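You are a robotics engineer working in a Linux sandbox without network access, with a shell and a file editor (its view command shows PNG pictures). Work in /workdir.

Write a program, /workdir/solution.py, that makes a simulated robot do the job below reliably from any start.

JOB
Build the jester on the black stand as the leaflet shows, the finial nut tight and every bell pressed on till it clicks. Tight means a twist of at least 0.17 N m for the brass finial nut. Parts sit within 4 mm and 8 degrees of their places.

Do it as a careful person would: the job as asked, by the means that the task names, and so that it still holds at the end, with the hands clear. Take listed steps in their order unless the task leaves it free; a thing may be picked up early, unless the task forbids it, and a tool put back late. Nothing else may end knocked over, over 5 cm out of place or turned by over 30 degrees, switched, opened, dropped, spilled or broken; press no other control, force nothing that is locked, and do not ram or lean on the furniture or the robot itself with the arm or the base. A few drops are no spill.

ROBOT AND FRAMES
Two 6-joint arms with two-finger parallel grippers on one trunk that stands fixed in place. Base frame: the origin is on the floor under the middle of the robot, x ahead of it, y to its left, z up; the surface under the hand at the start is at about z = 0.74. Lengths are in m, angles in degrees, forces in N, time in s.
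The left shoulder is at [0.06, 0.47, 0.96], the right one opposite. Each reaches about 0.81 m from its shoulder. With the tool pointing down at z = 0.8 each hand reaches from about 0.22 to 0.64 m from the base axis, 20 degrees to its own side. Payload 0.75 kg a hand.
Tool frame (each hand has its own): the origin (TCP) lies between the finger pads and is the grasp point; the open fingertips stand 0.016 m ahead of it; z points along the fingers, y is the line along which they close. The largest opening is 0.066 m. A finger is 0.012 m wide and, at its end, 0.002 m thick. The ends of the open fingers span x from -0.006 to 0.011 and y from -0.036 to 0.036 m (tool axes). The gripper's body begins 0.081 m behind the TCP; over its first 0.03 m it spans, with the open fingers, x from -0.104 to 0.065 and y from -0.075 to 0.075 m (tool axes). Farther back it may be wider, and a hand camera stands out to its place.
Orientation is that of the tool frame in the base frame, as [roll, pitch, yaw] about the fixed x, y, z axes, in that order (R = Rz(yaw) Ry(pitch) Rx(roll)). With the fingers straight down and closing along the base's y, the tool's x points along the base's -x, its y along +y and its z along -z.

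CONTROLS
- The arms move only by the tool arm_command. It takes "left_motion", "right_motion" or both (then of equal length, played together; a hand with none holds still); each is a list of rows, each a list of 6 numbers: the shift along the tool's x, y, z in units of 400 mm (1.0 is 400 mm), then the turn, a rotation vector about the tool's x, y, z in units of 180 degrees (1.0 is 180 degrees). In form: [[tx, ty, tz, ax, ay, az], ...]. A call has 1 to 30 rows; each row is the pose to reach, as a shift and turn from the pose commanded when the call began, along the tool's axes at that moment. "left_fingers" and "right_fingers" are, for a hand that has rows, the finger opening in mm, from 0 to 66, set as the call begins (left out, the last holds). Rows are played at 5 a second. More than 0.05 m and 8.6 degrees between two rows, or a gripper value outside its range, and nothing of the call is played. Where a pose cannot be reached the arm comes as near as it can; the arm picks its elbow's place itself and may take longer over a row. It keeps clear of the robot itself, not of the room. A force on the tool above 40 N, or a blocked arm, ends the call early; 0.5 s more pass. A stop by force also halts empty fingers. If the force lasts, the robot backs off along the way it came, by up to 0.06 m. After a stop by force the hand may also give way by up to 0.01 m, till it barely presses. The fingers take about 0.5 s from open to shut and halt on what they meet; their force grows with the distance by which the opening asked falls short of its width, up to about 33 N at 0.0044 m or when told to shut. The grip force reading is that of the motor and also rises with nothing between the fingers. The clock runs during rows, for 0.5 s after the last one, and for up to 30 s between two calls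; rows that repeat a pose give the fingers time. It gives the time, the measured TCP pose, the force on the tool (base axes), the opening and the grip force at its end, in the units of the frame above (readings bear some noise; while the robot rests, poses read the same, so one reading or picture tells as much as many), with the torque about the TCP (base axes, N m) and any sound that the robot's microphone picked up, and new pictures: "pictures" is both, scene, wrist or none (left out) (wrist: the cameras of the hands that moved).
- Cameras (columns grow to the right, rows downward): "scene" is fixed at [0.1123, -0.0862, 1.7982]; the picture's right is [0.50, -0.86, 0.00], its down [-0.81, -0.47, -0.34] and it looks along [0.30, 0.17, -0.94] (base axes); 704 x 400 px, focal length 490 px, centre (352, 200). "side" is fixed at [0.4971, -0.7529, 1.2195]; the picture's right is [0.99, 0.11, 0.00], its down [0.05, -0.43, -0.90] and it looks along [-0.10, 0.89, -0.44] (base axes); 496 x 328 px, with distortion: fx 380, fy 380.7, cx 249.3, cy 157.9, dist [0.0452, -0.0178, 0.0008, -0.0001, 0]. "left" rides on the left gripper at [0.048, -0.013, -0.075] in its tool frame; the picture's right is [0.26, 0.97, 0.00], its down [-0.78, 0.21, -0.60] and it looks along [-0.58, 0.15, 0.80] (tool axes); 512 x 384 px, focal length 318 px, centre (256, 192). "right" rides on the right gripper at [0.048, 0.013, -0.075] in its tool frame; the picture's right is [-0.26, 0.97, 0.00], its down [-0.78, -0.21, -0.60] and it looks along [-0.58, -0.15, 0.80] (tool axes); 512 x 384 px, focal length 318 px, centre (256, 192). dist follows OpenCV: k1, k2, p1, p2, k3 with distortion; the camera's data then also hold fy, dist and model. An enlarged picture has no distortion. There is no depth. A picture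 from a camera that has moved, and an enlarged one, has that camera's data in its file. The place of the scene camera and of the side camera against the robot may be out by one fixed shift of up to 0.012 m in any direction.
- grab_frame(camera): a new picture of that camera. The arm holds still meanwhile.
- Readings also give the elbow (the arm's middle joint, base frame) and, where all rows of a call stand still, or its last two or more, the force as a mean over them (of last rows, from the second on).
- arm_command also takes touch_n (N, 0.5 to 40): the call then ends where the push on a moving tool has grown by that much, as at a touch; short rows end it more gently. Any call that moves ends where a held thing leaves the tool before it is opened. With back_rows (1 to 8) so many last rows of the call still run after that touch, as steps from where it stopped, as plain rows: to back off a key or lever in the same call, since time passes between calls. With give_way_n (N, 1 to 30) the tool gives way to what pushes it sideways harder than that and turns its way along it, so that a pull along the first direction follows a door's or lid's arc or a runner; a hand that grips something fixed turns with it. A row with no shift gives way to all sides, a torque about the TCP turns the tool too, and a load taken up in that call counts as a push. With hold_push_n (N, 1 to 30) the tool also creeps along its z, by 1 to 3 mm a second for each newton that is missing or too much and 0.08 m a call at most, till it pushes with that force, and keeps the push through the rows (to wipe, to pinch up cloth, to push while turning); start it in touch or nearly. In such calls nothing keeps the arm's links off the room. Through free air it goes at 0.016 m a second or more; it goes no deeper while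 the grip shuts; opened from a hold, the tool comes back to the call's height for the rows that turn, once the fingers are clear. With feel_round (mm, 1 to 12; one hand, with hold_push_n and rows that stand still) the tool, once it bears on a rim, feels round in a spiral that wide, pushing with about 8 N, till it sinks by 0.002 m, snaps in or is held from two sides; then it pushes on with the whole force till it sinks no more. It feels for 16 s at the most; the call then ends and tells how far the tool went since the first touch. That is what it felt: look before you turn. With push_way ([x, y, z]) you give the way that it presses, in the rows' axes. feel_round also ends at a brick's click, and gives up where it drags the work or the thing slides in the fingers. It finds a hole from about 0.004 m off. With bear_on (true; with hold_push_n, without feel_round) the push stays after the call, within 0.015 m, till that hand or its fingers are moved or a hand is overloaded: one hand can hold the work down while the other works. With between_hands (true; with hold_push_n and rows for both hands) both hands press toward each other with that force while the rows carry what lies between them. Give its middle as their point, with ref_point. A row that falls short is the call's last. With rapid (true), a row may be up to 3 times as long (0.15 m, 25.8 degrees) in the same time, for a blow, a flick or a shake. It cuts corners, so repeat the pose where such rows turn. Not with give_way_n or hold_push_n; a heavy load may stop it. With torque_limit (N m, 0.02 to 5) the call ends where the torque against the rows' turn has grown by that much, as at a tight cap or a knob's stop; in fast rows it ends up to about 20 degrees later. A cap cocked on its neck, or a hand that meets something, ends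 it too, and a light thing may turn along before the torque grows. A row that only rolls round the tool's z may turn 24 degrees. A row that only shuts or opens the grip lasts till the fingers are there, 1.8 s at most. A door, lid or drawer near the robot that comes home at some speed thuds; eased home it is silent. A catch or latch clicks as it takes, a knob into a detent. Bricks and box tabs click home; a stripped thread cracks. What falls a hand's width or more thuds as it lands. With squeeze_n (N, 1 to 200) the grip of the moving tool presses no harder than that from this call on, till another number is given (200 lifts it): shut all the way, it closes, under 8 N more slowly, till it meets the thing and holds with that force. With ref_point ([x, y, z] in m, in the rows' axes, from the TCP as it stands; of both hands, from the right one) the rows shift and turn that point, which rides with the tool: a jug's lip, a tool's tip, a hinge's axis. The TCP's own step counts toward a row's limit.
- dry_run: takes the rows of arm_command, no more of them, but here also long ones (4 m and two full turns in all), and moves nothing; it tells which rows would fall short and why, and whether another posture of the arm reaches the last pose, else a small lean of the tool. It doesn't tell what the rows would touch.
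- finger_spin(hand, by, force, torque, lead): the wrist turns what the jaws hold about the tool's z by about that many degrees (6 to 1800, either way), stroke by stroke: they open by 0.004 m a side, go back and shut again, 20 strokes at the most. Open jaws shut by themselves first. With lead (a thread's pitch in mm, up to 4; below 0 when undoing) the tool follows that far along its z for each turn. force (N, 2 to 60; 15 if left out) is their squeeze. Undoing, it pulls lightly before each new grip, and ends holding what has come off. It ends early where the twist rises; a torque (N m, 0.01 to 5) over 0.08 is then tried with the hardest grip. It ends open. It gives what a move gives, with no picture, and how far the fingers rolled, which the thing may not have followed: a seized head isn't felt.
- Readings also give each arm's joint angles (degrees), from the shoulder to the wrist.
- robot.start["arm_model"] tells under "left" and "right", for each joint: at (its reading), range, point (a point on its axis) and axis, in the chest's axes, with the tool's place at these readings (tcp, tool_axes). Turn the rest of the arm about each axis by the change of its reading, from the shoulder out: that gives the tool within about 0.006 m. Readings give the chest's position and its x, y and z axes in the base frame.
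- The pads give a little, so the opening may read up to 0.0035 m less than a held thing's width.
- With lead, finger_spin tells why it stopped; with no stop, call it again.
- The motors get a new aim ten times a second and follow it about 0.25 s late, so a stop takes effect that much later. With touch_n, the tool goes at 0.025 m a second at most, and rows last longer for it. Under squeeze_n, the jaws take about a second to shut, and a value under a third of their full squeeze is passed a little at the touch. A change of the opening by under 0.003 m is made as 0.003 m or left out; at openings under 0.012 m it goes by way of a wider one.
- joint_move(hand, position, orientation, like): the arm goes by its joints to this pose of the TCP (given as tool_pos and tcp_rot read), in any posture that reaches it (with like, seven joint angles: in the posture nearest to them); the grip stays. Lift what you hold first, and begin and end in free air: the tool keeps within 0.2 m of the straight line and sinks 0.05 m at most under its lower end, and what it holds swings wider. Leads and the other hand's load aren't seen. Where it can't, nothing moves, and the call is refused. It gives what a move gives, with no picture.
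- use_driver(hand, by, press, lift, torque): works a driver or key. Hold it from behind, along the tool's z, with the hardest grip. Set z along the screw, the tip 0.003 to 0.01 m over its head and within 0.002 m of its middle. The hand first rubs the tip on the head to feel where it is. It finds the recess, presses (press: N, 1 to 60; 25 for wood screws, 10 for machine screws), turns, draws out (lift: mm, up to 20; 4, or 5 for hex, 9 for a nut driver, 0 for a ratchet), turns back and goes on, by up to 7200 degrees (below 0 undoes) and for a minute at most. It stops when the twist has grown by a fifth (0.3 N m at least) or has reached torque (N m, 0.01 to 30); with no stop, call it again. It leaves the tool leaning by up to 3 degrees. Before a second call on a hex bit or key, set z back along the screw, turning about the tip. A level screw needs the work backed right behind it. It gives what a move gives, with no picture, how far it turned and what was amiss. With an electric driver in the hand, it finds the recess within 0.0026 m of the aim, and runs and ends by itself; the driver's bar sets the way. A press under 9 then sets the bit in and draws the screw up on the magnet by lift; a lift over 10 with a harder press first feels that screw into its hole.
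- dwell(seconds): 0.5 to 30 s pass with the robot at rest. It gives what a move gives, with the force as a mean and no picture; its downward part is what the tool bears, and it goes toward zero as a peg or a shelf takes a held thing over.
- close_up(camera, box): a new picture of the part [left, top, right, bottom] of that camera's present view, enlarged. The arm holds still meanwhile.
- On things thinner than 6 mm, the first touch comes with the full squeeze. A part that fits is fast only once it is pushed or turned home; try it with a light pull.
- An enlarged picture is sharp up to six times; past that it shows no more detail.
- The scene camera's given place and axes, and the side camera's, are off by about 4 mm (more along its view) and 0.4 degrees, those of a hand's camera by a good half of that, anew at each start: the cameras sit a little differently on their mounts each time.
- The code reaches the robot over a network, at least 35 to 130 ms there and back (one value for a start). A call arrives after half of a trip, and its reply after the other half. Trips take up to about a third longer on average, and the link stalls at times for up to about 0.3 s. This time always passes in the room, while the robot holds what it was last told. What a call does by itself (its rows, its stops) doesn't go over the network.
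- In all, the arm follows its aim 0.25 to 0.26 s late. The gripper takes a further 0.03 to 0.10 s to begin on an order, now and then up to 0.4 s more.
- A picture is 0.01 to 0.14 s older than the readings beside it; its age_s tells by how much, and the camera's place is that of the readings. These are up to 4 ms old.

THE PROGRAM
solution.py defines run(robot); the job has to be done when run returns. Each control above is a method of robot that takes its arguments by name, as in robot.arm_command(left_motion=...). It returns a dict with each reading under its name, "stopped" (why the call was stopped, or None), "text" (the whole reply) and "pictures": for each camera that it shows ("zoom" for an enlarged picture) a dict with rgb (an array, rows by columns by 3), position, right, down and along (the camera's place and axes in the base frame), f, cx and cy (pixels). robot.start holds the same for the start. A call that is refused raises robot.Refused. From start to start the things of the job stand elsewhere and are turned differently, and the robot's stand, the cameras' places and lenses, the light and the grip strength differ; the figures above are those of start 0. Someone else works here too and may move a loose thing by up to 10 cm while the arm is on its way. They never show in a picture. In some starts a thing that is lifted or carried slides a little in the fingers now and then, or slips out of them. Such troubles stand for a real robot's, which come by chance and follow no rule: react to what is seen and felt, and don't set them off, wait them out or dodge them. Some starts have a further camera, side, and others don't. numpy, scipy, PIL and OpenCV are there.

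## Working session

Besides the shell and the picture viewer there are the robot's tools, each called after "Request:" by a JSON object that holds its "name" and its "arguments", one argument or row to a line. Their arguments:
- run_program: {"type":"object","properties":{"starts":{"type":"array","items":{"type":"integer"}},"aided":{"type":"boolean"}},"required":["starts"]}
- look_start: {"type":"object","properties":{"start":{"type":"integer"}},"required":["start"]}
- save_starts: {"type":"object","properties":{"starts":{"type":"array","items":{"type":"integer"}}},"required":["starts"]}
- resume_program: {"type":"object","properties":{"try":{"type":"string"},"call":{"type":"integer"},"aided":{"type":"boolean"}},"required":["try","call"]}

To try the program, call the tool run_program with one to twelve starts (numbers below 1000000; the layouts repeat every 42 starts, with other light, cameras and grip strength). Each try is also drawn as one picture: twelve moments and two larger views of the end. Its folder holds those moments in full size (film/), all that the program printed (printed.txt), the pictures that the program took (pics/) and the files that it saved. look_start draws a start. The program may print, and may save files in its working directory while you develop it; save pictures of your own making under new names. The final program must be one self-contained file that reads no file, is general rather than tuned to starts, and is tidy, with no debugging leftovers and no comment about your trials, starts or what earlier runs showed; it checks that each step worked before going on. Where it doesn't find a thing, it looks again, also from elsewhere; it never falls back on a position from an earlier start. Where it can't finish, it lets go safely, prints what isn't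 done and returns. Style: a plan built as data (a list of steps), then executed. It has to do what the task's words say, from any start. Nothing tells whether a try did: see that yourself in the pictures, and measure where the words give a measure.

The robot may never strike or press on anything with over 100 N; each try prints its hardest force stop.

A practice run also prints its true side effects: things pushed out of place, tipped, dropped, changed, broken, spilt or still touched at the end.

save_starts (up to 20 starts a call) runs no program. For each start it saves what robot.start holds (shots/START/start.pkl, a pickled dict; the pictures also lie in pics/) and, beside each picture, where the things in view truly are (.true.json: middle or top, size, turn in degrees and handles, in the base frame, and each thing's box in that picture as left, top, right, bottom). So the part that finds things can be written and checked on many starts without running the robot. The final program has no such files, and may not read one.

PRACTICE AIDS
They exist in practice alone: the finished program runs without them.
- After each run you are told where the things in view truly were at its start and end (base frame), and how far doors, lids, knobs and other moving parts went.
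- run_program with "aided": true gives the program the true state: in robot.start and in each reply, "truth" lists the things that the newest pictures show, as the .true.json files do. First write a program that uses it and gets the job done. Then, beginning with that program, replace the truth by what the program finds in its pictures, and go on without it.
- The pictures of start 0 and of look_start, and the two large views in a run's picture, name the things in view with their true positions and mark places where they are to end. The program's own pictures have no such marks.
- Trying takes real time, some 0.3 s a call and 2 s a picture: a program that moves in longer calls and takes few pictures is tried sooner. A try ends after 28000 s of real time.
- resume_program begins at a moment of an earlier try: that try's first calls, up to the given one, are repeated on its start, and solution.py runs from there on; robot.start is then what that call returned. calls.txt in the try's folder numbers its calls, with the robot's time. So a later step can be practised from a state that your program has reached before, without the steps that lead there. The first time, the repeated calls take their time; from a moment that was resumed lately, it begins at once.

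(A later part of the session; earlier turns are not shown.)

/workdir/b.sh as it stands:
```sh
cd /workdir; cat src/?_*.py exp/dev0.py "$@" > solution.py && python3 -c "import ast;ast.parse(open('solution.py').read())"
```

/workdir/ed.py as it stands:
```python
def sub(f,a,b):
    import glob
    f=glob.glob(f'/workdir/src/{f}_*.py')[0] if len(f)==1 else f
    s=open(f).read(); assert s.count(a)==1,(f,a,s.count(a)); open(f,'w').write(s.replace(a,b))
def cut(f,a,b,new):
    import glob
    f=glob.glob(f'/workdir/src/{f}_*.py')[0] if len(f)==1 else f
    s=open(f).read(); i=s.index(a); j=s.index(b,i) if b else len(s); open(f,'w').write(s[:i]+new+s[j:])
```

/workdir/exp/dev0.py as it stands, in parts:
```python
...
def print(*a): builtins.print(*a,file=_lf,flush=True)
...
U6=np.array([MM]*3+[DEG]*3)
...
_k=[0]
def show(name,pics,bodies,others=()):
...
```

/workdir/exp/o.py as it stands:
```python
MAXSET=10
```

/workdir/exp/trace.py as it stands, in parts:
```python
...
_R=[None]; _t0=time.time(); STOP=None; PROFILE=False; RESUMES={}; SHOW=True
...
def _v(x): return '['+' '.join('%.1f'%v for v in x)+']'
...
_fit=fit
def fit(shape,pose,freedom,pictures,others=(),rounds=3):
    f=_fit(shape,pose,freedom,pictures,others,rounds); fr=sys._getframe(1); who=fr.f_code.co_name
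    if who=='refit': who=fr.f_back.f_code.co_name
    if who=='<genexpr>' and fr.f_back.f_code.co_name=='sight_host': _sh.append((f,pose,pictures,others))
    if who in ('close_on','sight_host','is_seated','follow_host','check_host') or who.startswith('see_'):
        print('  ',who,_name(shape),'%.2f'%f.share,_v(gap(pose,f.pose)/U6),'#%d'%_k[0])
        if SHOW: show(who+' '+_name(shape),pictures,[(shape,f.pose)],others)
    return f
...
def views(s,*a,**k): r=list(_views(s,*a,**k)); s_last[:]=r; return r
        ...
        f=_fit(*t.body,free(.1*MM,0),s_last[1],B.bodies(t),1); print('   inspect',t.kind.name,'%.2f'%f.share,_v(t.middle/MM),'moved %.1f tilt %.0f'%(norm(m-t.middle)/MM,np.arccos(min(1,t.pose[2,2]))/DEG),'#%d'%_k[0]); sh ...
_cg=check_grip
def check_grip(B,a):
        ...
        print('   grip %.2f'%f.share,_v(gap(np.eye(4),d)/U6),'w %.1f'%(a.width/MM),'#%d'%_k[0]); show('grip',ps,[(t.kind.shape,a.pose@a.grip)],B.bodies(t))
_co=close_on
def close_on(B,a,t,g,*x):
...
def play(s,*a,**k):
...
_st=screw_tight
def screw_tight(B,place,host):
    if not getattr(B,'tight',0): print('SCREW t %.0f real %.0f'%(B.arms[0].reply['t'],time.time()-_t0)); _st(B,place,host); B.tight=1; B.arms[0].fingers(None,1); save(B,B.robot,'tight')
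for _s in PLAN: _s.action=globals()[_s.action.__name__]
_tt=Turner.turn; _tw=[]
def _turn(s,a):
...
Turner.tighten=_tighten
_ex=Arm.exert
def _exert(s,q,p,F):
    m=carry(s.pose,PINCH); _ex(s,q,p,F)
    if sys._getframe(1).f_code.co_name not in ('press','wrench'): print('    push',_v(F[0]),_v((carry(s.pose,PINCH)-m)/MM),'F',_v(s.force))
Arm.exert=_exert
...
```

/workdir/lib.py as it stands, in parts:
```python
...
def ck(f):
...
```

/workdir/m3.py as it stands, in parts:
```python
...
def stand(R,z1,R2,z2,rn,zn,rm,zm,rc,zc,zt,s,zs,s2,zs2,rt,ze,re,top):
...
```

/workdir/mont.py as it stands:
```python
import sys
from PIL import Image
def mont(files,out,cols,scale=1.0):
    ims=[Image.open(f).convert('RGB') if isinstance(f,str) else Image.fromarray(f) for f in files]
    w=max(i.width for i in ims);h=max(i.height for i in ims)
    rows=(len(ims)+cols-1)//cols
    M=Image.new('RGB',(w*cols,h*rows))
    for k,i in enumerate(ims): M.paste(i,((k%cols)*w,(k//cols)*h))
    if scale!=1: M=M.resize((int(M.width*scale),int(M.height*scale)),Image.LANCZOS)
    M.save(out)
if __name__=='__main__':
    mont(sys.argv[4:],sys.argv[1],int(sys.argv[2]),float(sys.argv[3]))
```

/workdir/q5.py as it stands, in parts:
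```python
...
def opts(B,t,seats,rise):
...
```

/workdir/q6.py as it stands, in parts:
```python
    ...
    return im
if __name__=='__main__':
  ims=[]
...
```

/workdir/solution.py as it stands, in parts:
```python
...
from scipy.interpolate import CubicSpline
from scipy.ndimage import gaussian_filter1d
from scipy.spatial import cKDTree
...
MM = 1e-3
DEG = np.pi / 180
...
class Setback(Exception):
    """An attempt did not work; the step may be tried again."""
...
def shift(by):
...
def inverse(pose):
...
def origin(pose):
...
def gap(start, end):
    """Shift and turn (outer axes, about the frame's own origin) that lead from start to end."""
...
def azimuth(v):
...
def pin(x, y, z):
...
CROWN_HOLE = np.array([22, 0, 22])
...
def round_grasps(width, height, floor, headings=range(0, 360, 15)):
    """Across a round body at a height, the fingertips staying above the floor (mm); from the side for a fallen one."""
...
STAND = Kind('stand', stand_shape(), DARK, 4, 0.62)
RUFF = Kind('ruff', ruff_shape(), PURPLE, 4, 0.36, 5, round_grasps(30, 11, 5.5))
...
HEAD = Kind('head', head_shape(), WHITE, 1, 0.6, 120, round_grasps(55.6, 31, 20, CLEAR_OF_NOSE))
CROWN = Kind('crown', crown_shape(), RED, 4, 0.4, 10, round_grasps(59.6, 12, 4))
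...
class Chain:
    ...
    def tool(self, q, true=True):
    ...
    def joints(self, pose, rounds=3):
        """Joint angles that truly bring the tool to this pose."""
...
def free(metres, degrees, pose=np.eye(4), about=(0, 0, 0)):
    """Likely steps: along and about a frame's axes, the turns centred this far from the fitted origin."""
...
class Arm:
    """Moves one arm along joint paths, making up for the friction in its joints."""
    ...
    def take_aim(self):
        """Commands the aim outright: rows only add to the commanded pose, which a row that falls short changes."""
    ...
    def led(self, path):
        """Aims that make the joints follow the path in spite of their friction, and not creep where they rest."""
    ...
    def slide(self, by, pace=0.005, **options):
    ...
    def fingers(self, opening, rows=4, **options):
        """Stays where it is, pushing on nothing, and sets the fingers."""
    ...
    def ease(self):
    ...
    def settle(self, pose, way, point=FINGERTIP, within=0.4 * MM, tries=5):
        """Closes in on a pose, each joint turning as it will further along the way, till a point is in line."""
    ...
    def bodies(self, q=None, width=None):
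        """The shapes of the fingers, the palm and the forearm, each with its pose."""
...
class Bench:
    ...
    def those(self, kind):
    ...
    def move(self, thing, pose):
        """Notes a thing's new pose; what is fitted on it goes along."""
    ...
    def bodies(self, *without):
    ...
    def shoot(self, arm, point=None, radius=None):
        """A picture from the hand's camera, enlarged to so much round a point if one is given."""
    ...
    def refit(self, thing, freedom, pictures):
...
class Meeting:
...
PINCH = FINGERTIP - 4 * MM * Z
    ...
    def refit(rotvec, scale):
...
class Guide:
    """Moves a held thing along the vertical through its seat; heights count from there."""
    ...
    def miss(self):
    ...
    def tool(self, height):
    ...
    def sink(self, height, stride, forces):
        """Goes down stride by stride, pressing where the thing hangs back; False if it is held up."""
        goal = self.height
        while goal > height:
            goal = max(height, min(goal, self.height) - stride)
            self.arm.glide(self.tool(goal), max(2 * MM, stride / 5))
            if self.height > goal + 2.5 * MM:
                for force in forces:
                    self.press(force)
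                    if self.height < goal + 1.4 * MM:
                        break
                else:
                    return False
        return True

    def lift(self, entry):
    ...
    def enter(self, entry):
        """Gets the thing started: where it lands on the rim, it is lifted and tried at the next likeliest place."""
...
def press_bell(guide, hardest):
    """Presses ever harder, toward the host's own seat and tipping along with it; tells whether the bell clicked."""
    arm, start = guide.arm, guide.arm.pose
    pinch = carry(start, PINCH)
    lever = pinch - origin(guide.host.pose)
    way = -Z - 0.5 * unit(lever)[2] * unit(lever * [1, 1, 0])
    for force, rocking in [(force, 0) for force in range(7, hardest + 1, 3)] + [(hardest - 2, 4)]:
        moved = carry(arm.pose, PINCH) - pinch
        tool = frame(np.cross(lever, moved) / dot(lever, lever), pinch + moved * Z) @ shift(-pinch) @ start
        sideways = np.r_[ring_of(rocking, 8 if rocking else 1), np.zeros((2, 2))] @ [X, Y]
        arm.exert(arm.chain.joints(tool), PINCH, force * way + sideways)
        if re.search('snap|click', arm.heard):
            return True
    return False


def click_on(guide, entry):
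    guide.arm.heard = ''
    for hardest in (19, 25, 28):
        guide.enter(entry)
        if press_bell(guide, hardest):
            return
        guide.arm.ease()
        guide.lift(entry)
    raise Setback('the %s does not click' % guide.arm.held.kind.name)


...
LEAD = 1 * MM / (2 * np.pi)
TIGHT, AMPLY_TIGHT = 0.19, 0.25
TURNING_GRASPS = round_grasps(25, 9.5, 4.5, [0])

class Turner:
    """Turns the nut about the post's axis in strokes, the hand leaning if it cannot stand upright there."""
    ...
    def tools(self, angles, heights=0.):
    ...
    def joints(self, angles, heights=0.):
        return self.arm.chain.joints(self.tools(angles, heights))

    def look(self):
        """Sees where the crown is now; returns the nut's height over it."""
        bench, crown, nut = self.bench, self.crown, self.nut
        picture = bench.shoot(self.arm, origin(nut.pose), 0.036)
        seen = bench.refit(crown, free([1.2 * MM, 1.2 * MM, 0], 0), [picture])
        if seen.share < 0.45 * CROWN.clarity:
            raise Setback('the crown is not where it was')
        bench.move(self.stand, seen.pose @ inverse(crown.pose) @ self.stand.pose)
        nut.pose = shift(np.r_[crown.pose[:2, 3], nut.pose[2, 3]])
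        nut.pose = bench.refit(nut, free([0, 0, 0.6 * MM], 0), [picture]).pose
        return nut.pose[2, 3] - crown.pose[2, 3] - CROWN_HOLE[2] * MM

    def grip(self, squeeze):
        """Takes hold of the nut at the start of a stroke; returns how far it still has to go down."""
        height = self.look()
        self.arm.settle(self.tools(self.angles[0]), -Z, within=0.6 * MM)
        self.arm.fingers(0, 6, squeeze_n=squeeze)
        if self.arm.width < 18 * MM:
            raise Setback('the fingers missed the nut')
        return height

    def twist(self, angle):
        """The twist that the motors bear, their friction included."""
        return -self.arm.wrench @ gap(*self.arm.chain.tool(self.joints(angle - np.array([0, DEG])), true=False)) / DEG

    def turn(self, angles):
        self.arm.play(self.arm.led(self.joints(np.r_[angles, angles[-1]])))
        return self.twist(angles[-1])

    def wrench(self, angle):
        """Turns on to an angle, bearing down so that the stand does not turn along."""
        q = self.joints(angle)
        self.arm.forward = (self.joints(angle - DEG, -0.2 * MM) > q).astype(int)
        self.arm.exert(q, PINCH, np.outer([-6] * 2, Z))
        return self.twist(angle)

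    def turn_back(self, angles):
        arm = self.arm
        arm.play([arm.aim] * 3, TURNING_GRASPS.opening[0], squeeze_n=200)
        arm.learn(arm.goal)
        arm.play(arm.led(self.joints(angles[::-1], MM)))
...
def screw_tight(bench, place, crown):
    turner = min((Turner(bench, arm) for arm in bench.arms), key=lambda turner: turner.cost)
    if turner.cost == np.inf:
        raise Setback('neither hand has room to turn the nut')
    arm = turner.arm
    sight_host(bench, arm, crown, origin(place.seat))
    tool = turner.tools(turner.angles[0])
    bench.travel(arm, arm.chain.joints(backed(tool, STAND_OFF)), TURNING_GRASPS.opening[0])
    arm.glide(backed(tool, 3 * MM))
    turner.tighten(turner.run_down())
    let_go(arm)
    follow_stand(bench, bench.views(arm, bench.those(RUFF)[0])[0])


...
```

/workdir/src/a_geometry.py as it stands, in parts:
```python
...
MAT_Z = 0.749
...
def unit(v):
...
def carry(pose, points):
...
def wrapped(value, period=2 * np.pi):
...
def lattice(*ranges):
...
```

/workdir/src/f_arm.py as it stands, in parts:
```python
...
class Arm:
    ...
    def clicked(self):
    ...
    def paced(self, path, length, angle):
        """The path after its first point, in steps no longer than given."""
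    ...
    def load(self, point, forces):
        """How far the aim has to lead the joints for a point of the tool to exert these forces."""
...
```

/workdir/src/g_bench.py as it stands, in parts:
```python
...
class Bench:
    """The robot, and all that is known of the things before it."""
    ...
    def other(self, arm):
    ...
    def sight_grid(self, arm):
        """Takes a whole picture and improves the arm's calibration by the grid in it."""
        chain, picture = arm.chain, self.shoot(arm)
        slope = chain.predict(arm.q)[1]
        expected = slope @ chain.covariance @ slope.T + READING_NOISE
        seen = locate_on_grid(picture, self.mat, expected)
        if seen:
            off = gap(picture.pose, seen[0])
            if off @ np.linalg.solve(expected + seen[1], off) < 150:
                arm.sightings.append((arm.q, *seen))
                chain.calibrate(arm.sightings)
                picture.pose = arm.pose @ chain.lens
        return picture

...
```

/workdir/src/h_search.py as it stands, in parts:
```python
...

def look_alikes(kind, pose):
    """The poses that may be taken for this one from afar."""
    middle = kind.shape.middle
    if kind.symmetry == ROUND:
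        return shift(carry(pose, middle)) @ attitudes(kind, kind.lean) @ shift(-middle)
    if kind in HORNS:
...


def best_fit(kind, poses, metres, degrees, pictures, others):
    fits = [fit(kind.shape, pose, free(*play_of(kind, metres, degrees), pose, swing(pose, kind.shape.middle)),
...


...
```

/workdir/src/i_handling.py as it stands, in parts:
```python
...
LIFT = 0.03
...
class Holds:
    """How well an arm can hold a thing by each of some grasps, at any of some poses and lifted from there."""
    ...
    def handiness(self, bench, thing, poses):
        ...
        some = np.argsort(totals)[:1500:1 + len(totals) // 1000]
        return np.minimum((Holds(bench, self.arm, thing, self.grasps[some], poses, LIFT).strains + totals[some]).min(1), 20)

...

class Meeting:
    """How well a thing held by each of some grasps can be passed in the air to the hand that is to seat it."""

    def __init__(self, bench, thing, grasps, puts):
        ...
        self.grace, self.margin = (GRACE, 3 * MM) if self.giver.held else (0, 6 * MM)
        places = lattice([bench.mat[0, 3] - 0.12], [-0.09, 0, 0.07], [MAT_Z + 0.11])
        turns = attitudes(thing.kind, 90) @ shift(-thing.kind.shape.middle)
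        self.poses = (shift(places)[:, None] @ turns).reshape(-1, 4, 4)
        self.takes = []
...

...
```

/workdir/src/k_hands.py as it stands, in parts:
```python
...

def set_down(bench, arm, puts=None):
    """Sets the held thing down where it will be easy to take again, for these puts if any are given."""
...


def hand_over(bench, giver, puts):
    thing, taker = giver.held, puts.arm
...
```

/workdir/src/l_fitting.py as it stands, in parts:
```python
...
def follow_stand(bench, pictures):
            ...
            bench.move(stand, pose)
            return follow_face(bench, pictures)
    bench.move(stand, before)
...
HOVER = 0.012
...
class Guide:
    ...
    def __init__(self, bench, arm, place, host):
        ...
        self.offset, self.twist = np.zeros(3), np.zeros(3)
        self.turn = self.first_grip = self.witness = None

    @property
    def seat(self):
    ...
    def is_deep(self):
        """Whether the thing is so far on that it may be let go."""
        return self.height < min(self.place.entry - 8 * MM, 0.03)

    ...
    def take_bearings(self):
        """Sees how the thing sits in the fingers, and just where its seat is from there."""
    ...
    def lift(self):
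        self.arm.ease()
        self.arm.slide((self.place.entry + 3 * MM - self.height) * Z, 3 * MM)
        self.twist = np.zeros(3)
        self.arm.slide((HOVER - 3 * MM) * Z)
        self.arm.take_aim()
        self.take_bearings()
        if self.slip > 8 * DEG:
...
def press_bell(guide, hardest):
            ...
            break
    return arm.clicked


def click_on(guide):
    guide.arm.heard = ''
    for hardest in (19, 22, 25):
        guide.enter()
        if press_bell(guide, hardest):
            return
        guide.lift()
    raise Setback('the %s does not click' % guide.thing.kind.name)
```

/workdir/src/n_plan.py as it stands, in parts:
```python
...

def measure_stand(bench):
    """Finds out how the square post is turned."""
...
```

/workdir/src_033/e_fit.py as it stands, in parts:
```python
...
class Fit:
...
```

```bash
cd /workdir && cat > e4.py <<'E'
from ed import *
cut('l','def click_on',None,'''def click_on(guide):
    """Presses a bell on once the cameras show it square on its pin."""
    for attempt in range(6):
        guide.enter()
        if not guide.arm.clicked:
            guide.take_bearings()
            if norm(guide.miss[:2]) < (1.3 + 0.4 * attempt) * MM and guide.slip < 10 * DEG:
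                press_bell(guide, 19 + 3 * min(attempt, 2))
        if guide.arm.clicked:
            return
        guide.lift()
    raise Setback('the %s does not click' % guide.thing.kind.name)
''')
sub('l','''            break
    return arm.clicked
''','''            return
''')
sub('l','tipping along with it; tells whether the bell clicked.','tipping along with it, till the bell clicks or rolls.')
sub('l','''        self.turn = self.first_grip = self.witness = None
''','''        self.turn = self.first_grip = self.witness = None
        arm.heard = ''
''')
sub('l','return self.height < min(self.place.entry - 8 * MM, 0.03)','return self.arm.clicked or self.height < min(self.place.entry - 8 * MM, 0.03)')
sub('l','''        self.arm.slide((self.place.entry + 3 * MM - self.height) * Z, 3 * MM)
        self.twist = np.zeros(3)
        self.arm.slide((HOVER - 3 * MM) * Z)
        self.arm.take_aim()
''','''        self.arm.slide((self.place.entry + HOVER - self.height) * Z, 3 * MM)
        self.arm.take_aim()
        self.twist = np.zeros(3)
''')
sub('l','''            if self.height < goal + 1.4 * MM:
                return True''','''            if self.height < goal + 1.4 * MM or self.arm.clicked:
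                return True''')
sub('m','round_grasps(25, 9.5, 4.5, [0])','round_grasps(25, 9.5, 4.5, [0])[0]')
sub('m','return self.arm.chain.joints(self.tools(angles, heights))','return self.arm.chain.joints(self.tools(angles, heights), rounds=5)')
cut('m','    def look(self)','def screw_tight','''    def look(self):
        """Sees where the crown is now; returns the nut's height over it, and how far the crown has turned."""
        bench, crown, nut = self.bench, self.crown, self.nut
        pictures = [bench.shoot(self.arm, origin(nut.pose), 0.036)]
        seen = max((fit(CROWN.shape, pose, free([1.2 * MM, 1.2 * MM, 0], [0, 0, 3]), pictures, bench.bodies(crown))
                    for pose in crown.pose @ turn(Z, np.arange(10, -50, -5) * DEG)), key=lambda f: f.share)
        if seen.share < 0.45 * CROWN.clarity:
            raise Setback('the crown is not where it was')
        turned = -gap(crown.pose, seen.pose)[5]
        bench.move(self.stand, seen.pose @ inverse(crown.pose) @ self.stand.pose)
        nut.pose = shift(np.r_[crown.pose[:2, 3], nut.pose[2, 3]])
        nut.pose = bench.refit(nut, free([0, 0, 0.6 * MM], 0), pictures).pose
        return nut.pose[2, 3] - crown.pose[2, 3] - CROWN_HOLE[2] * MM, turned

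    def grip(self):
        self.arm.settle(self.tools(self.angles[0]), -Z, within=0.6 * MM)
        self.arm.fingers(0, 5)
        if self.arm.width < 18 * MM:
            raise Setback('the fingers missed the nut')

    def turn(self, angles, push):
        """Turns on, bearing down so that the stand stays; returns the motors' twist, their friction included."""
        arm, angles = self.arm, np.atleast_1d(angles)
        arm.play(arm.led(self.joints(angles, LEAD * (angles - self.angles[0])), arm.load(PINCH, -push * Z)))
        return -arm.wrench @ gap(*arm.chain.tool(self.joints(angles[-1] - np.array([0, DEG])), true=False)) / DEG

    def release(self):
        self.arm.ease()
        self.arm.fingers(TURNING_GRASPS.opening[0], 2)

    def turn_back(self, angle):
        self.arm.play(self.arm.led(self.joints(np.r_[angle, self.angles[self.angles >= angle][::-1]], MM)))
        self.arm.take_aim()

    def run_down(self):
        """Turns in long strokes till the nut is nearly down; returns how far it still has to go."""
        for _ in range(int(10 * MM / LEAD / np.ptp(self.angles))):
            height, turned = self.look()
            angles = self.angles[LEAD * (self.angles[0] - self.angles) < height - 0.5 * MM]
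            if len(angles) < 7 or turned > 15 * DEG:
                return height
            self.grip()
            self.turn(angles, 4)
            self.release()
            self.turn_back(angles[-1])
        raise Setback('the nut does not go down')

    def feel(self, push, enough):
        """Makes a short stroke step by step, till the twist is enough; returns the twists."""
        twists = []
        for angle in np.linspace(*self.angles[[0, 6]], 16)[1:]:
            twists.append(self.turn(angle, push))
            if len(twists) > 5 and np.median(twists[-3:]) > enough:
                break
        self.release()
        self.turn_back(angle)
        return twists

    def tighten(self, height):
        """Turns with the hardest grip till the twist is ample, or the fingers slip on the seated nut."""
        idle, to_go = np.median(self.feel(0, np.inf)), height + 0.6 * MM
        while to_go > 0:
            self.grip()
            twist = median_filter(self.feel(7, idle + AMPLY_TIGHT), 3, mode='constant').max() - idle
            height, turned = self.look()
            to_go -= LEAD * 45 * DEG
            if twist > TIGHT:
                break
        print('The nut is tight with %.2f N m' % twist)


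''')
sub('a','import gaussian_filter1d','import gaussian_filter1d, median_filter')
sub('m','follow_stand(bench, bench.views(arm, bench.those(RUFF)[0])[0])','follow_stand(bench, bench.views(arm, bench.those(HEAD)[0], 45, radius=0.07)[0])')
# ---- trace
T='exp/trace.py'
sub(T,"'follow_host','check_host')","'follow_host','take_bearings','align')")
cut(T,'_cg=check_grip','_co=close_on','''_cg=fit_grip
def fit_grip(B,a,ps):
    g=a.grip; t=a.held
    try: return _cg(B,a,ps)
    finally:
        f=_fit(t.kind.shape,a.pose@a.grip,free(.1*MM,0),ps,B.bodies(t),1); d=shift(-PINCH)@a.grip@inverse(g)@shift(PINCH)
        print('   grip%d %.2f'%(len(ps),f.share),_v(gap(np.eye(4),d)/U6),'w %.1f'%(a.width/MM),'#%d'%_k[0]); show('grip',ps,[(t.kind.shape,a.pose@a.grip)],B.bodies(t))
_tb=Guide.take_bearings
def _bear(s): _tb(s); print('   bearings',_v(s.miss/MM),'slip %.0f'%(s.slip/DEG),'witness',bool(s.witness))
Guide.take_bearings=_bear
_wg=Guide.wriggle
def _wrig(s): r=_wg(s); print('    wriggle',r,_v(s.twist/DEG),_v(s.miss/MM)); return r
Guide.wriggle=_wrig
_fs=follow_stand
def follow_stand(B,ps):
    S=B.those(STAND)[0]; p=S.pose; _fs(B,ps); print('   follow_stand',_v(gap(p,S.pose)/U6),'#%d'%_k[0]); show('stand',ps,[t.body for t in B.things if t.host or t is S])
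''')
cut(T,'_tt=Turner.turn','_ex=Arm.exert','''def _yaw(n): return ([t['yaw'] for t in _R[0].truth if n in t['name']]+[np.nan])[0]
_tl=Turner.look
def _look(s):
    sh=s.bench.shoot; ps=[]; s.bench.shoot=lambda *x: ps.append(sh(*x)) or ps[-1]
    try: h,t=_tl(s)
    finally: del s.bench.shoot; show('look',ps,[s.crown.body,s.nut.body],s.bench.bodies(s.crown,s.nut))
    print('   look %.0f lean %.0f h %.2f turned %.1f yaw %.1f'%(np.ptp(s.angles)/DEG,np.arcsin(s.grasp[0,2])/DEG,h/MM,t/DEG,azimuth(s.crown.pose[:3,0])/DEG),_v(origin(s.nut.pose)/MM),'TRUE nut %.1f crown %.1f stand %.1f'%(_yaw('nut'),_yaw('crown'),_yaw('stand')),'#%d'%(_k[0]-1)); return h,t
Turner.look=_look
_tf=Turner.feel
def _feel(s,p,e): r=_tf(s,p,e); print('   feel',p,' '.join('%.0f'%(100*t) for t in r)); return r
Turner.feel=_feel
''')
sub(T,"not in ('press','wrench')","not in ('press',)")
sub(T,"        if SHOW: show(who+","        if SHOW and who!='align': show(who+")
sub('exp/dev0.py',"s.n=0;","s.n=0; s.truth=[];")
sub('exp/dev0.py',"(**a)\n            for l","(**a); s.truth=o.get('truth') or s.truth\n            for l")
E
python3 e4.py; sh b.sh exp/trace.py exp/o.py; python3 -m pyflakes solution.py 2>&1 | head; python3 -c "
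import json,glob
d=json.load(open(glob.glob('shots/0/**/*scene*.true.json',recursive=True)[0])); print(str(d)[:700])"; grep -n "truth" exp/*.py | head -5 | cut -c1-250
```

```text
python3.13: No module named pyflakes
{'time_s': 0.0, 'things': [{'name': 'black jester stand', 'centre': [0.47, 0.14, 0.827], 'size': [0.14, 0.14, 0.156], 'yaw': -45.0, 'tilt': 0, 'foot_top_z': [0.749, 0.905], 'box': [320, 153, 381, 212]}, {'name': 'purple ruff', 'centre': [0.542, 0.363, 0.757], 'size': [0.114, 0.114, 0.016], 'yaw': -160.0, 'tilt': 0, 'foot_top_z': [0.749, 0.765], 'box': [261, 94, 313, 139]}, {'name': 'yellow frill', 'centre': [0.427, 0.505, 0.755], 'size': [0.088, 0.088, 0.013], 'yaw': -90.0, 'tilt': 0, 'foot_top_z': [0.749, 0.762], 'box': [193, 110, 230, 142]}, {'name': 'masked jester head', 'centre': [0.375, 0.409, 0.777], 'size': [0.056, 0.056, 0.056], 'yaw': 92.0, 'tilt': 0, 'foot_top_z': [0.749, 0.805], '
exp/dev0.py:9:    def __init__(s,r): s.r=r; s.n=0; s.truth=[]; s.start=r.start; s.Refused=r.Refused
exp/dev0.py:12:            s.n+=1; o=getattr(s.r,k)(**a); s.truth=o.get('truth') or s.truth
exp/e1.py:2:    b=Bot(robot); T=robot.start['truth']
exp/e17.py:3:    for t in r['truth']:
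exp/e17.py:14:            T=[t for t in r['truth'] if 'ruff' in t['name']]+[t for t in r['truth'] if 'bell' in t['name'] and norm(t['centre']-a.held.middle)<.015]
```

```bash
cd /workdir && cat > mock.py <<'E'
from lib import *
import lib,traceback
G=lib.__dict__
class Mock:
    class Refused(Exception): pass
    def __init__(s,B): s.B=B; s.start=B.robot.start; s.n=0; s.w=.02
    def reply(s):
        s.n+=1; return {'stopped':None}
    def pic(s,camera,key,box=None):
        s.n+=1; a=s.B.arms[camera=='right']; d=dict(s.start['pictures'][camera]); T=a.chain.tool(a.q,true=False)@a.chain.mount
        d.update(right=T[:3,0],down=T[:3,1],along=T[:3,2],position=T[:3,3]); return {'pictures':{key:d}}
    def grab_frame(s,camera): return s.pic(camera,camera)
    def close_up(s,camera,box): return s.pic(camera,'zoom')
def play(s,aims,opening=None,**o):
    R=s.robot; R.n+=1; aims=s.paced([s.aim]+list(aims),.045,8*DEG); assert np.isfinite(aims).all(); s.aim=aims[-1]; s.q=s.aim-s.lag
    if opening is not None: s.width=min(max(opening,R.w*(opening==0)),.066)
    if s.held: s.held.pose=s.pose@s.grip
    if sys._getframe(2).f_code.co_name=='press_bell' and sys._getframe(2).f_locals['force']>10: s.heard='snap'
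Arm.play=play; Arm.take_aim=lambda s:s.robot.reply()
G['fit']=lambda sh,p,*a,**k: Fit(p,np.eye(6),.7,.1)
G['best_fit']=lambda k,ps,*a: Fit(ps[0],np.eye(6),.7,.1)
G['look_alikes']=lambda k,p:[p]
G['locate_on_grid']=lambda *a:None
def wrap(n,f):
    o=G[n]
    def g(*a,**k): f(*a); return o(*a,**k)
    G[n]=g
def co(B,a,t,g,*x): B.robot.w=g.width-.002; T=t.pose@g.frame; print('\n ',a.side[0],t.kind.name,'lean %.0f'%(np.arccos(-T[2,2])/DEG),end='',flush=True)
wrap('close_on',co); wrap('set_down',lambda *a:print(' SET DOWN',end='')); wrap('hand_over',lambda *a:print(' PASS',end=''))
_tb=Guide.take_bearings
def tb(s):
    _tb(s)
    if s.height>.01:
        m=carry(s.host.pose,s.place.mouth); v=m-origin(s.arm.pose@s.arm.chain.lens); print(' put lean %.0f'%(np.arccos(-s.arm.pose[2,2])/DEG),end='')
        if s.witness: w=m-origin(s.witness.pose@s.witness.chain.lens); print(' witness az %.0f el %.0f d %.2f'%(abs(wrapped(azimuth(v)-azimuth(w)))/DEG,np.arcsin(-unit(w)[2])/DEG,norm(w)),end='')
Guide.take_bearings=tb
_t=Turner.turn
def tt(s,a,p):
    r=_t(s,a,p)
    if np.size(a)>1: s.nut.pose=shift(-LEAD*np.ptp(a)*Z)@s.nut.pose
    return .3*(p>5)
Turner.turn=tt
def lk(s): return s.nut.pose[2,3]-s.crown.pose[2,3]-.022,0
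Turner.look=lk
def fs(B,p): G['follow_face'](B,p) if 0 else None
G['follow_stand']=fs; G['survey']=G['measure_stand']=lambda B:None
def go(B):
    R=Mock(B); B.robot=R; B.dice=np.random.default_rng(0); B.setbacks=0
    for a in B.arms: a.robot=R
    G['Bench']=type('B',(),{'__new__':lambda c,r:B,'park':Bench.park}); t0=time.time(); G['run'](R); print('\ncalls',R.n,'%.0fs'%(time.time()-t0)); G['Bench']=Bench
if __name__=='__main__':
    for f in sys.argv[1:]: print('=====',f); go(ck(f))
E
(python3 mock.py runs/033_start2/ck_0061.pkl > v/m1.txt 2>&1 &) ; python3 mock.py runs/033_start6/ck_0061.pkl; sleep 20; cat v/m1.txt
```

```text
===== runs/033_start6/ck_0061.pkl

  l ruff lean 30 put lean 30Done: put the ruff on the post

  r silver bell lean 3 put lean 7 witness az 85 el 33 d 0.26
  r silver bell lean 25 put lean 30 witness az 95 el 23 d 0.20
  r silver bell lean 14 put lean 15 witness az 93 el 33 d 0.20
  l silver bell lean 13 put lean 15 witness az 82 el 33 d 0.26Done: press the silver bells on the ruff

  l frill lean 22 put lean 23Done: put the frill on the post

  l head lean 2 put lean 0Done: put the head on the post

  l crown lean 7 put lean 8Done: put the crown on the post

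  l nut lean 7 put lean 8 witness az 86 el 32 d 0.26Done: set the nut on the thread
The nut is tight with 0.30 N m
Done: screw the nut tight

  l red horn lean 24 SET DOWN
  l red horn lean 6 SET DOWN
  l red horn lean 6 SET DOWN
  l red horn lean 6 SET DOWNSetback: the red horn does not come to lie handily

  r red horn lean 22 PASS
  l red horn lean 39 put lean 31 witness az 90 el 23 d 0.20
  r green horn lean 3 PASS
  l green horn lean 40 put lean 24 witness az 104 el 33 d 0.20
  l green horn lean 29 PASSSetback: the left arm has no free way
 SET DOWN===== runs/033_start2/ck_0061.pkl

  l ruff lean 30 put lean 30Done: put the ruff on the post

  r silver bell lean 39 put lean 45 witness az 99 el 39 d 0.26
  l silver bell lean 27 put lean 30 witness az 93 el 33 d 0.26
  r silver bell lean 28 put lean 30 witness az 103 el 39 d 0.20Setback: neither hand can get hold of the silver bell
Setback: neither hand can get hold of the silver bell
Setback: neither hand can get hold of the silver bell
Setback: neither hand can get hold of the silver bell
Setback: neither hand can get hold of the silver bell
Setback: neither hand can get hold of the silver bell
Setback: neither hand can get hold of the silver bell
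Not done: press the silver bells on the ruff
Not done: put the frill on the post
Not done: put the head on the post
Not done: put the crown on the post
Not done: set the nut on the thread
Not done: screw the nut tight
Not done: stand the horns in the crown
Not done: press the gold bells on the horns

calls 305 19sTraceback (most recent call last):
  File "/workdir/mock.py", line 52, in <module>
    for f in sys.argv[1:]: print('=====',f); go(ck(f))
                                             ~~^^^^^^^
  File "/workdir/mock.py", line 50, in go
    G['Bench']=type('B',(),{'__new__':lambda c,r:B,'park':Bench.park}); t0=time.time(); G['run'](R); print('\ncalls',R.n,'%.0fs'%(time.time()-t0)); G['Bench']=Bench
                                                                                        ~~~~~~~~^^^
  File "/workdir/src/n_plan.py", line 154, in run
    while to_do and carry_out(bench, to_do[0]):
                    ~~~~~~~~~^^^^^^^^^^^^^^^^^
  File "/workdir/src/n_plan.py", line 148, in carry_out
    return all(persist(bench, step.action, *job) for job in jobs)
  File "/workdir/src/n_plan.py", line 148, in <genexpr>
    return all(persist(bench, step.action, *job) for job in jobs)
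               ~~~~~~~^^^^^^^^^^^^^^^^^^^^^^^^^^
  File "/workdir/src/n_plan.py", line 136, in persist
    free_hands(bench)
    ~~~~~~~~~~^^^^^^^
  File "/workdir/src/n_plan.py", line 120, in free_hands
    set_down(bench, arm, bench.other(arm))
    ~~~~~~~~^^^^^^^^^^^^^^^^^^^^^^^^^^^^^^
  File "/workdir/mock.py", line 26, in g
    def g(*a,**k): f(*a); return o(*a,**k)
                                 ~^^^^^^^^
  File "/workdir/src/k_hands.py", line 94, in set_down
    holds.strains += puts.handiness(bench, thing, poses)[:, None] if puts else 0
                     ^^^^^^^^^^^^^^
AttributeError: 'Arm' object has no attribute 'handiness'
```

```bash
cd /workdir && python3 - <<'E'
from ed import *
sub('n','set_down(bench, arm, bench.other(arm))','set_down(bench, arm)')
sub('mock.py',"def go(B):","""import q5,q6
for k in ('Holds','Meeting','best_grasp'): setattr(q5,k,G[k])
_sd=G['set_down']
def sd(B,a,*x):
    t=a.held; _sd(B,a,*x); print(' at',(t.middle/MM).round(),q5.opts(B,t,x[0].poses,x[0].rise) if x else '',end='')
G['set_down']=sd
_ri=Setback.__init__
def si(s,*a):
    _ri(s,*a); print('\\n    [',' < '.join(f'{f.name}:{f.lineno}' for f in traceback.extract_stack()[-2:-8:-1] if f.name!='g'),']',end='')
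Setback.__init__=si
def go(B):""")
E
python3 mock.py runs/033_start6/ck_0853.pkl 2>&1 | tail -5;  python3 mock.py runs/033_start6/ck_0061.pkl 2>&1 | tail -28
```

```text
  File "/workdir/src/n_plan.py", line 48, in loose
    return min((thing for thing in bench.those(kind) if not thing.host), key=lambda thing: (
        norm(origin(thing.pose) - place) > 0.015,
        thing.tries + norm(thing.middle - bench.nearest_arm(thing.middle).chain.shoulder)))
ValueError: min() iterable argument is empty
  l nut lean 7 put lean 8 witness az 86 el 32 d 0.26Done: set the nut on the thread
The nut is tight with 0.30 N m
Done: screw the nut tight

  l red horn lean 24 SET DOWN at [343. 232. 756.] pick 4.4/inf put 0.7/1.4 both inf/inf meet inf/inf rough 2.1 5s
  l red horn lean 6 SET DOWN at [343. 232. 756.] pick 4.3/inf put 0.7/1.4 both inf/inf meet inf/inf rough 2.0 4s
  l red horn lean 6 SET DOWN at [343. 232. 756.] pick 4.3/inf put 0.7/1.4 both inf/inf meet inf/inf rough 2.0 4s
  l red horn lean 6 SET DOWN at [343. 232. 756.] pick 4.3/inf put 0.7/1.4 both inf/inf meet inf/inf rough 2.0 4s
    [ fetch:149 < fit_one:79 < persist:130 < <genexpr>:148 < carry_out:148 < run:154 ]Setback: the red horn does not come to lie handily

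  r red horn lean 22 PASS
  l red horn lean 38 put lean 24 witness az 86 el 32 d 0.26
  r green horn lean 3 PASS
  l green horn lean 40 put lean 24 witness az 104 el 33 d 0.20
  l green horn lean 29 PASS
    [ route:58 < travel:115 < hand_over:110 < fetch:143 < fit_one:79 ]Setback: the left arm has no free way
 SET DOWN at [528.  42. 756.] 
  l green horn lean 21 SET DOWN at [528.  42. 756.] pick 9.7/inf put 1.2/1.4 both inf/inf meet inf/15.0 rough 3.8 4s
  l green horn lean 31 PASS
  r green horn lean 68 put lean 30 witness az 102 el 23 d 0.26
  l red horn lean 6 put lean 95 witness az 75 el 51 d 0.20Done: stand the horns in the crown

  r gold bell lean 11 put lean 15 witness az 92 el 33 d 0.20
  r gold bell lean 40 put lean 38 witness az 86 el 33 d 0.20
  r gold bell lean 18 put lean 23 witness az 95 el 33 d 0.20
  l gold bell lean 20 put lean 23 witness az 89 el 33 d 0.20Done: press the gold bells on the horns

calls 1323 120s
```

```bash
cd /workdir && python3 - <<'E'
from ed import *
sub('i','''        places = lattice([bench.mat[0, 3] - 0.12], [-0.09, 0, 0.07], [MAT_Z + 0.11])
''','''        places = [open_place(puts.room, y) for y in (-0.08, 0, 0.08)]
''')
sub('i','''class Meeting:''','''def open_place(room, y):
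    """A point over the bench, low and near the robot, with space for both hands round it."""
    places = lattice(np.arange(0.3, 0.46, 0.03), [y], MAT_Z + np.arange(0.1, 0.3, 0.02))
    return places[np.argmin(places @ [1.5, 0, 1] - 3 * np.minimum(room.tree.query(places)[0], 0.11))]


class Meeting:''')
sub('i','''        return np.minimum((Holds(bench, self.arm, thing, self.grasps[some], poses, LIFT).strains + totals[some]).min(1), 20)''',
'''        picks = Holds(bench, self.arm, thing, self.grasps[some], poses, LIFT)
        return np.minimum((picks.strains + totals[some]).min(1), 15 + 3 * bench.dice.random(len(poses)))''')
E
ls runs/033_start?/ck_006?.pkl; (python3 mock.py runs/033_start0/ck_006?.pkl runs/033_start1/ck_006?.pkl runs/033_start3/ck_006?.pkl > v/m1.txt 2>&1 &) ; python3 mock.py runs/033_start6/ck_006?.pkl runs/033_start4/ck_006?.pkl runs/033_start5/ck_006?.pkl runs/033_start8/ck_006?.pkl >v/m2.txt 2>&1; grep -hv "ruff\|frill\|head\|crown lean\|nut\|bell lean.*witness" v/m[12].txt
```

```text
runs/033_start0/ck_0061.pkl
runs/033_start1/ck_0061.pkl
runs/033_start2/ck_0061.pkl
runs/033_start3/ck_0061.pkl
runs/033_start4/ck_0061.pkl
runs/033_start5/ck_0061.pkl
runs/033_start6/ck_0061.pkl
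runs/033_start8/ck_0061.pkl
===== runs/033_start0/ck_0061.pkl







  r green horn lean 54 put lean 55 witness az 106 el 48 d 0.20
  r red horn lean 14 SET DOWN at [ 356. -126.  756.] pick 1.2/0.8 put 1.0/6.3 both 2.1/7.4 meet 3.2/inf rough 1.3 9s
  l red horn lean 34 put lean 25 witness az 98 el 20 d 0.26
  r red horn lean 8 PASS
  l red horn lean 27 put lean 33 witness az 82 el 37 d 0.20
  r green horn lean 12 put lean 75 witness az 91 el 33 d 0.20Done: stand the horns in the crown

  r gold bell lean 5 SET DOWNTraceback (most recent call last):
  File "/workdir/mock.py", line 62, in <module>
    for f in sys.argv[1:]: print('=====',f); go(ck(f))
                                             ~~^^^^^^^
  File "/workdir/mock.py", line 60, in go
    G['Bench']=type('B',(),{'__new__':lambda c,r:B,'park':Bench.park}); t0=time.time(); G['run'](R); print('\ncalls',R.n,'%.0fs'%(time.time()-t0)); G['Bench']=Bench
                                                                                        ~~~~~~~~^^^
  File "/workdir/src/n_plan.py", line 154, in run
    while to_do and carry_out(bench, to_do[0]):
                    ~~~~~~~~~^^^^^^^^^^^^^^^^^
  File "/workdir/src/n_plan.py", line 148, in carry_out
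    return all(persist(bench, step.action, *job) for job in jobs)
  File "/workdir/src/n_plan.py", line 148, in <genexpr>
    return all(persist(bench, step.action, *job) for job in jobs)
               ~~~~~~~^^^^^^^^^^^^^^^^^^^^^^^^^^
  File "/workdir/src/n_plan.py", line 130, in persist
    action(bench, *arguments)
    ~~~~~~^^^^^^^^^^^^^^^^^^^
  File "/workdir/src/n_plan.py", line 79, in fit_one
    arm = fetch(bench, thing, host.pose @ place.turns, place.rise, lambda arm: sight_host(bench, arm, host, place.mouth))
  File "/workdir/src/k_hands.py", line 148, in fetch
    set_down(bench, relay_arm, puts[fitter])
    ~~~~~~~~^^^^^^^^^^^^^^^^^^^^^^^^^^^^^^^^
  File "/workdir/mock.py", line 51, in sd
    t=a.held; _sd(B,a,*x); print(' at',(t.middle/MM).round(),q5.opts(B,t,x[0].poses,x[0].rise) if x else '',end='')
                                                             ~~~~~~~^^^^^^^^^^^^^^^^^^^^^^^^^^
  File "/workdir/q5.py", line 6, in opts
    s+=' meet %.1f/%.1f'%tuple(best_grasp(P[B.other(a)],Meeting(B,t,k.grasps,Q[a]),patience=50)[0] if P[B.other(a)].costs.min()<np.inf else np.inf for a in B.arms)
                         ~~~~~^^^^^^^^^^^^^^^^^^^^^^^^^^^^^^^^^^^^^^^^^^^^^^^^^^^^^^^^^^^^^^^^^^^^^^^^^^^^^^^^^^^^^^^^^^^^^^^^^^^^^^^^^^^^^^^^^^^^^^^^^^^^^^^^^^^^^
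  File "/workdir/q5.py", line 6, in <genexpr>
    s+=' meet %.1f/%.1f'%tuple(best_grasp(P[B.other(a)],Meeting(B,t,k.grasps,Q[a]),patience=50)[0] if P[B.other(a)].costs.min()<np.inf else np.inf for a in B.arms)
                                                        ~~~~~~~^^^^^^^^^^^^^^^^^^^
  File "/workdir/src/i_handling.py", line 118, in __init__
    for k in np.argsort(puts.grasps.cost + puts.costs)[np.unique(np.geomspace(1, 600, 70).astype(int)) - 1]:
             ~~~~~~~~~~~~~~~~~~~~~~~~~~~~~~~~~~~~~~~~~^^^^^^^^^^^^^^^^^^^^^^^^^^^^^^^^^^^^^^^^^^^^^^^^^^^^^
IndexError: index 376 is out of bounds for axis 0 with size 360
===== runs/033_start6/ck_0061.pkl







  l red horn lean 24 SET DOWN at [343. 232. 756.] pick 4.4/inf put 0.7/1.4 both inf/inf meet inf/8.5 rough 2.1 3s
  l red horn lean 6 PASS
  r red horn lean 59 put lean 21 witness az 79 el 23 d 0.20
  r green horn lean 14 SET DOWN at [ 369. -202.  756.] pick inf/4.5 put 0.8/1.3 both inf/inf meet 11.6/inf rough 2.2 7s
  r green horn lean 21 PASS
  l green horn lean 38 put lean 51 witness az 101 el 33 d 0.20
  l green horn lean 29 PASS
    [ route:58 < travel:115 < hand_over:110 < fetch:143 < fit_one:79 ]Setback: the left arm has no free way
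 SET DOWN
    [ route:58 < travel:115 < set_down:98 < sd:51 < free_hands:120 ]Setback: the left arm has no free way
 SET DOWN
    [ route:58 < travel:115 < set_down:98 < sd:51 < free_hands:120 ]Setback: the left arm has no free way
 SET DOWN at [343. 232. 756.] 
  l green horn lean 6 SET DOWN at [343. 232. 756.] pick 4.7/inf put 1.1/1.4 both 15.3/inf meet inf/10.3 rough 2.5 4s
  l green horn lean 6 PASS
  r green horn lean 37 put lean 26 witness az 112 el 32 d 0.26
  r red horn lean 33 SET DOWN at [528.  42. 756.] pick 7.8/8.3 put 1.0/2.1 both inf/inf meet inf/inf rough 3.6 4s
  r red horn lean 31 SET DOWN at [528.  42. 756.] pick inf/8.7 put 1.0/2.1 both inf/inf meet inf/inf rough 3.5 4s
  r red horn lean 31 SET DOWN at [528.  42. 756.] pick inf/8.7 put 1.0/2.1 both inf/inf meet inf/inf rough 3.5 4s
  r red horn lean 31 SET DOWN at [528.  42. 756.] pick inf/8.7 put 1.0/2.1 both inf/inf meet inf/inf rough 3.5 4s
    [ fetch:149 < fit_one:79 < persist:130 < <genexpr>:148 < carry_out:148 < run:154 ]Setback: the red horn does not come to lie handily

  r red horn lean 31 SET DOWN at [528.  42. 756.] pick inf/9.2 put 1.1/2.1 both inf/inf meet inf/inf rough 4.0 4s
  r red horn lean 40 SET DOWN at [528.  42. 756.] pick inf/9.6 put 1.1/2.5 both inf/inf meet inf/inf rough 3.8 4s
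  r red horn lean 31 SET DOWN at [528.  42. 756.] pick inf/9.8 put 1.3/2.6 both inf/inf meet inf/inf rough 4.3 4s
  r red horn lean 31 SET DOWN at [528.  42. 756.] pick inf/9.4 put 1.1/2.3 both inf/inf meet inf/inf rough 3.8 4s
    [ fetch:149 < fit_one:79 < persist:130 < <genexpr>:148 < carry_out:148 < run:154 ]Setback: the red horn does not come to lie handily

  r red horn lean 31 SET DOWN at [528.  42. 756.] pick inf/9.4 put 1.4/2.3 both inf/inf meet inf/inf rough 4.1 3s
  r red horn lean 31 SET DOWN at [528.  42. 756.] pick inf/9.3 put 1.2/2.8 both inf/inf meet inf/inf rough 4.2 4s
  r red horn lean 31 SET DOWN at [528.  42. 756.] pick inf/10.0 put 1.2/2.3 both inf/inf meet 16.1/inf rough 5.1 4s
  r red horn lean 31 SET DOWN at [528.  42. 756.] pick inf/10.2 put 1.2/2.4 both inf/inf meet inf/inf rough 5.2 4s
    [ fetch:149 < fit_one:79 < persist:130 < <genexpr>:148 < carry_out:148 < run:154 ]Setback: the red horn does not come to lie handily

  r red horn lean 31 SET DOWN at [528.  42. 756.] pick inf/10.4 put 1.2/2.1 both inf/inf meet inf/inf rough 4.2 3s
  r red horn lean 40 SET DOWN at [528.  42. 756.] pick inf/11.9 put 1.4/2.5 both inf/inf meet inf/inf rough 4.7 3s
  r red horn lean 31 SET DOWN at [528.  42. 756.] pick inf/10.6 put 1.2/2.6 both inf/inf meet inf/inf rough 5.4 4s
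  l red horn lean 21
    [ route:58 < travel:115 < close_on:14 < pick_up:70 < fetch:147 ]Setback: the left arm has no free way

  r red horn lean 31 SET DOWN at [528.  42. 756.] pick inf/9.1 put 1.5/3.0 both inf/inf meet inf/inf rough 4.5 3s
  r red horn lean 31 SET DOWN at [528.  42. 756.] pick inf/10.1 put 1.6/2.4 both inf/inf meet inf/inf rough 5.4 4s
  r red horn lean 31 SET DOWN at [528.  42. 756.] pick inf/12.8 put 1.0/2.6 both inf/inf meet inf/inf rough 3.9 3s
  r red horn lean 31 SET DOWN at [528.  42. 756.] pick 8.1/9.9 put 1.2/2.6 both inf/inf meet inf/inf rough 3.8 3s
    [ fetch:149 < fit_one:79 < persist:130 < <genexpr>:148 < carry_out:148 < run:154 ]Setback: the red horn does not come to lie handily

  l red horn lean 31 SET DOWN at [343. 232. 756.] pick 4.6/inf put 1.3/2.7 both 7.8/inf meet inf/18.3 rough 2.7 3s
  l red horn lean 6 put lean 95 witness az 98 el 55 d 0.26Done: stand the horns in the crown


calls 1901 271s
===== runs/033_start4/ck_0061.pkl

 SET DOWN at [538. 213. 756.] 


 SET DOWN at [447.  64. 754.] 




  r red horn lean 13 put lean 78 witness az 82 el 32 d 0.20
  r green horn lean 17 put lean 18 witness az 90 el 33 d 0.26
  r green horn lean 4 put lean 90 witness az 91 el 32 d 0.20
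  r red horn lean 33 SET DOWN at [342.  95. 765.] pick 0.8/0.8 put 2.4/0.9 both 3.9/inf meet 6.9/3.4 rough 1.2 4s
  l red horn lean 24 put lean 43 witness az 90 el 29 d 0.20Done: stand the horns in the crown


calls 1190 79s
===== runs/033_start5/ck_0061.pkl







  r red horn lean 29 SET DOWN at [ 358. -159.  759.] pick 7.7/1.5 put 0.6/1.5 both inf/inf meet 4.3/12.0 rough 1.5 4s
  r red horn lean 12 PASS
  l red horn lean 52 put lean 21 witness az 101 el 33 d 0.20
  r green horn lean 18 SET DOWN at [ 358. -159.  756.] pick inf/4.3 put 1.0/2.0 both inf/10.3 meet 7.9/inf rough 2.0 4s
  r green horn lean 6 PASS
  l green horn lean 40 put lean 10 witness az 99 el 24 d 0.26
  r green horn lean 11 PASS
  l green horn lean 39 put lean 31 witness az 80 el 20 d 0.26
  r red horn lean 37 SET DOWN at [ 358. -159.  756.] pick 8.8/4.6 put 1.0/1.6 both 10.9/7.9 meet 9.6/inf rough 2.2 11s
  r red horn lean 12 put lean 80 witness az 102 el 32 d 0.20Done: stand the horns in the crown

  r gold bell lean 55 SET DOWNTraceback (most recent call last):
  File "/workdir/mock.py", line 62, in <module>
    for f in sys.argv[1:]: print('=====',f); go(ck(f))
                                             ~~^^^^^^^
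  File "/workdir/mock.py", line 60, in go
    G['Bench']=type('B',(),{'__new__':lambda c,r:B,'park':Bench.park}); t0=time.time(); G['run'](R); print('\ncalls',R.n,'%.0fs'%(time.time()-t0)); G['Bench']=Bench
                                                                                        ~~~~~~~~^^^
  File "/workdir/src/n_plan.py", line 154, in run
    while to_do and carry_out(bench, to_do[0]):
                    ~~~~~~~~~^^^^^^^^^^^^^^^^^
  File "/workdir/src/n_plan.py", line 148, in carry_out
    return all(persist(bench, step.action, *job) for job in jobs)
  File "/workdir/src/n_plan.py", line 148, in <genexpr>
    return all(persist(bench, step.action, *job) for job in jobs)
               ~~~~~~~^^^^^^^^^^^^^^^^^^^^^^^^^^
  File "/workdir/src/n_plan.py", line 130, in persist
    action(bench, *arguments)
    ~~~~~~^^^^^^^^^^^^^^^^^^^
  File "/workdir/src/n_plan.py", line 79, in fit_one
    arm = fetch(bench, thing, host.pose @ place.turns, place.rise, lambda arm: sight_host(bench, arm, host, place.mouth))
  File "/workdir/src/k_hands.py", line 148, in fetch
    set_down(bench, relay_arm, puts[fitter])
    ~~~~~~~~^^^^^^^^^^^^^^^^^^^^^^^^^^^^^^^^
  File "/workdir/mock.py", line 51, in sd
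    t=a.held; _sd(B,a,*x); print(' at',(t.middle/MM).round(),q5.opts(B,t,x[0].poses,x[0].rise) if x else '',end='')
                                                             ~~~~~~~^^^^^^^^^^^^^^^^^^^^^^^^^^
  File "/workdir/q5.py", line 6, in opts
    s+=' meet %.1f/%.1f'%tuple(best_grasp(P[B.other(a)],Meeting(B,t,k.grasps,Q[a]),patience=50)[0] if P[B.other(a)].costs.min()<np.inf else np.inf for a in B.arms)
                         ~~~~~^^^^^^^^^^^^^^^^^^^^^^^^^^^^^^^^^^^^^^^^^^^^^^^^^^^^^^^^^^^^^^^^^^^^^^^^^^^^^^^^^^^^^^^^^^^^^^^^^^^^^^^^^^^^^^^^^^^^^^^^^^^^^^^^^^^^^
  File "/workdir/q5.py", line 6, in <genexpr>
    s+=' meet %.1f/%.1f'%tuple(best_grasp(P[B.other(a)],Meeting(B,t,k.grasps,Q[a]),patience=50)[0] if P[B.other(a)].costs.min()<np.inf else np.inf for a in B.arms)
                                                        ~~~~~~~^^^^^^^^^^^^^^^^^^^
  File "/workdir/src/i_handling.py", line 118, in __init__
    for k in np.argsort(puts.grasps.cost + puts.costs)[np.unique(np.geomspace(1, 600, 70).astype(int)) - 1]:
             ~~~~~~~~~~~~~~~~~~~~~~~~~~~~~~~~~~~~~~~~~^^^^^^^^^^^^^^^^^^^^^^^^^^^^^^^^^^^^^^^^^^^^^^^^^^^^^
IndexError: index 376 is out of bounds for axis 0 with size 360
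```

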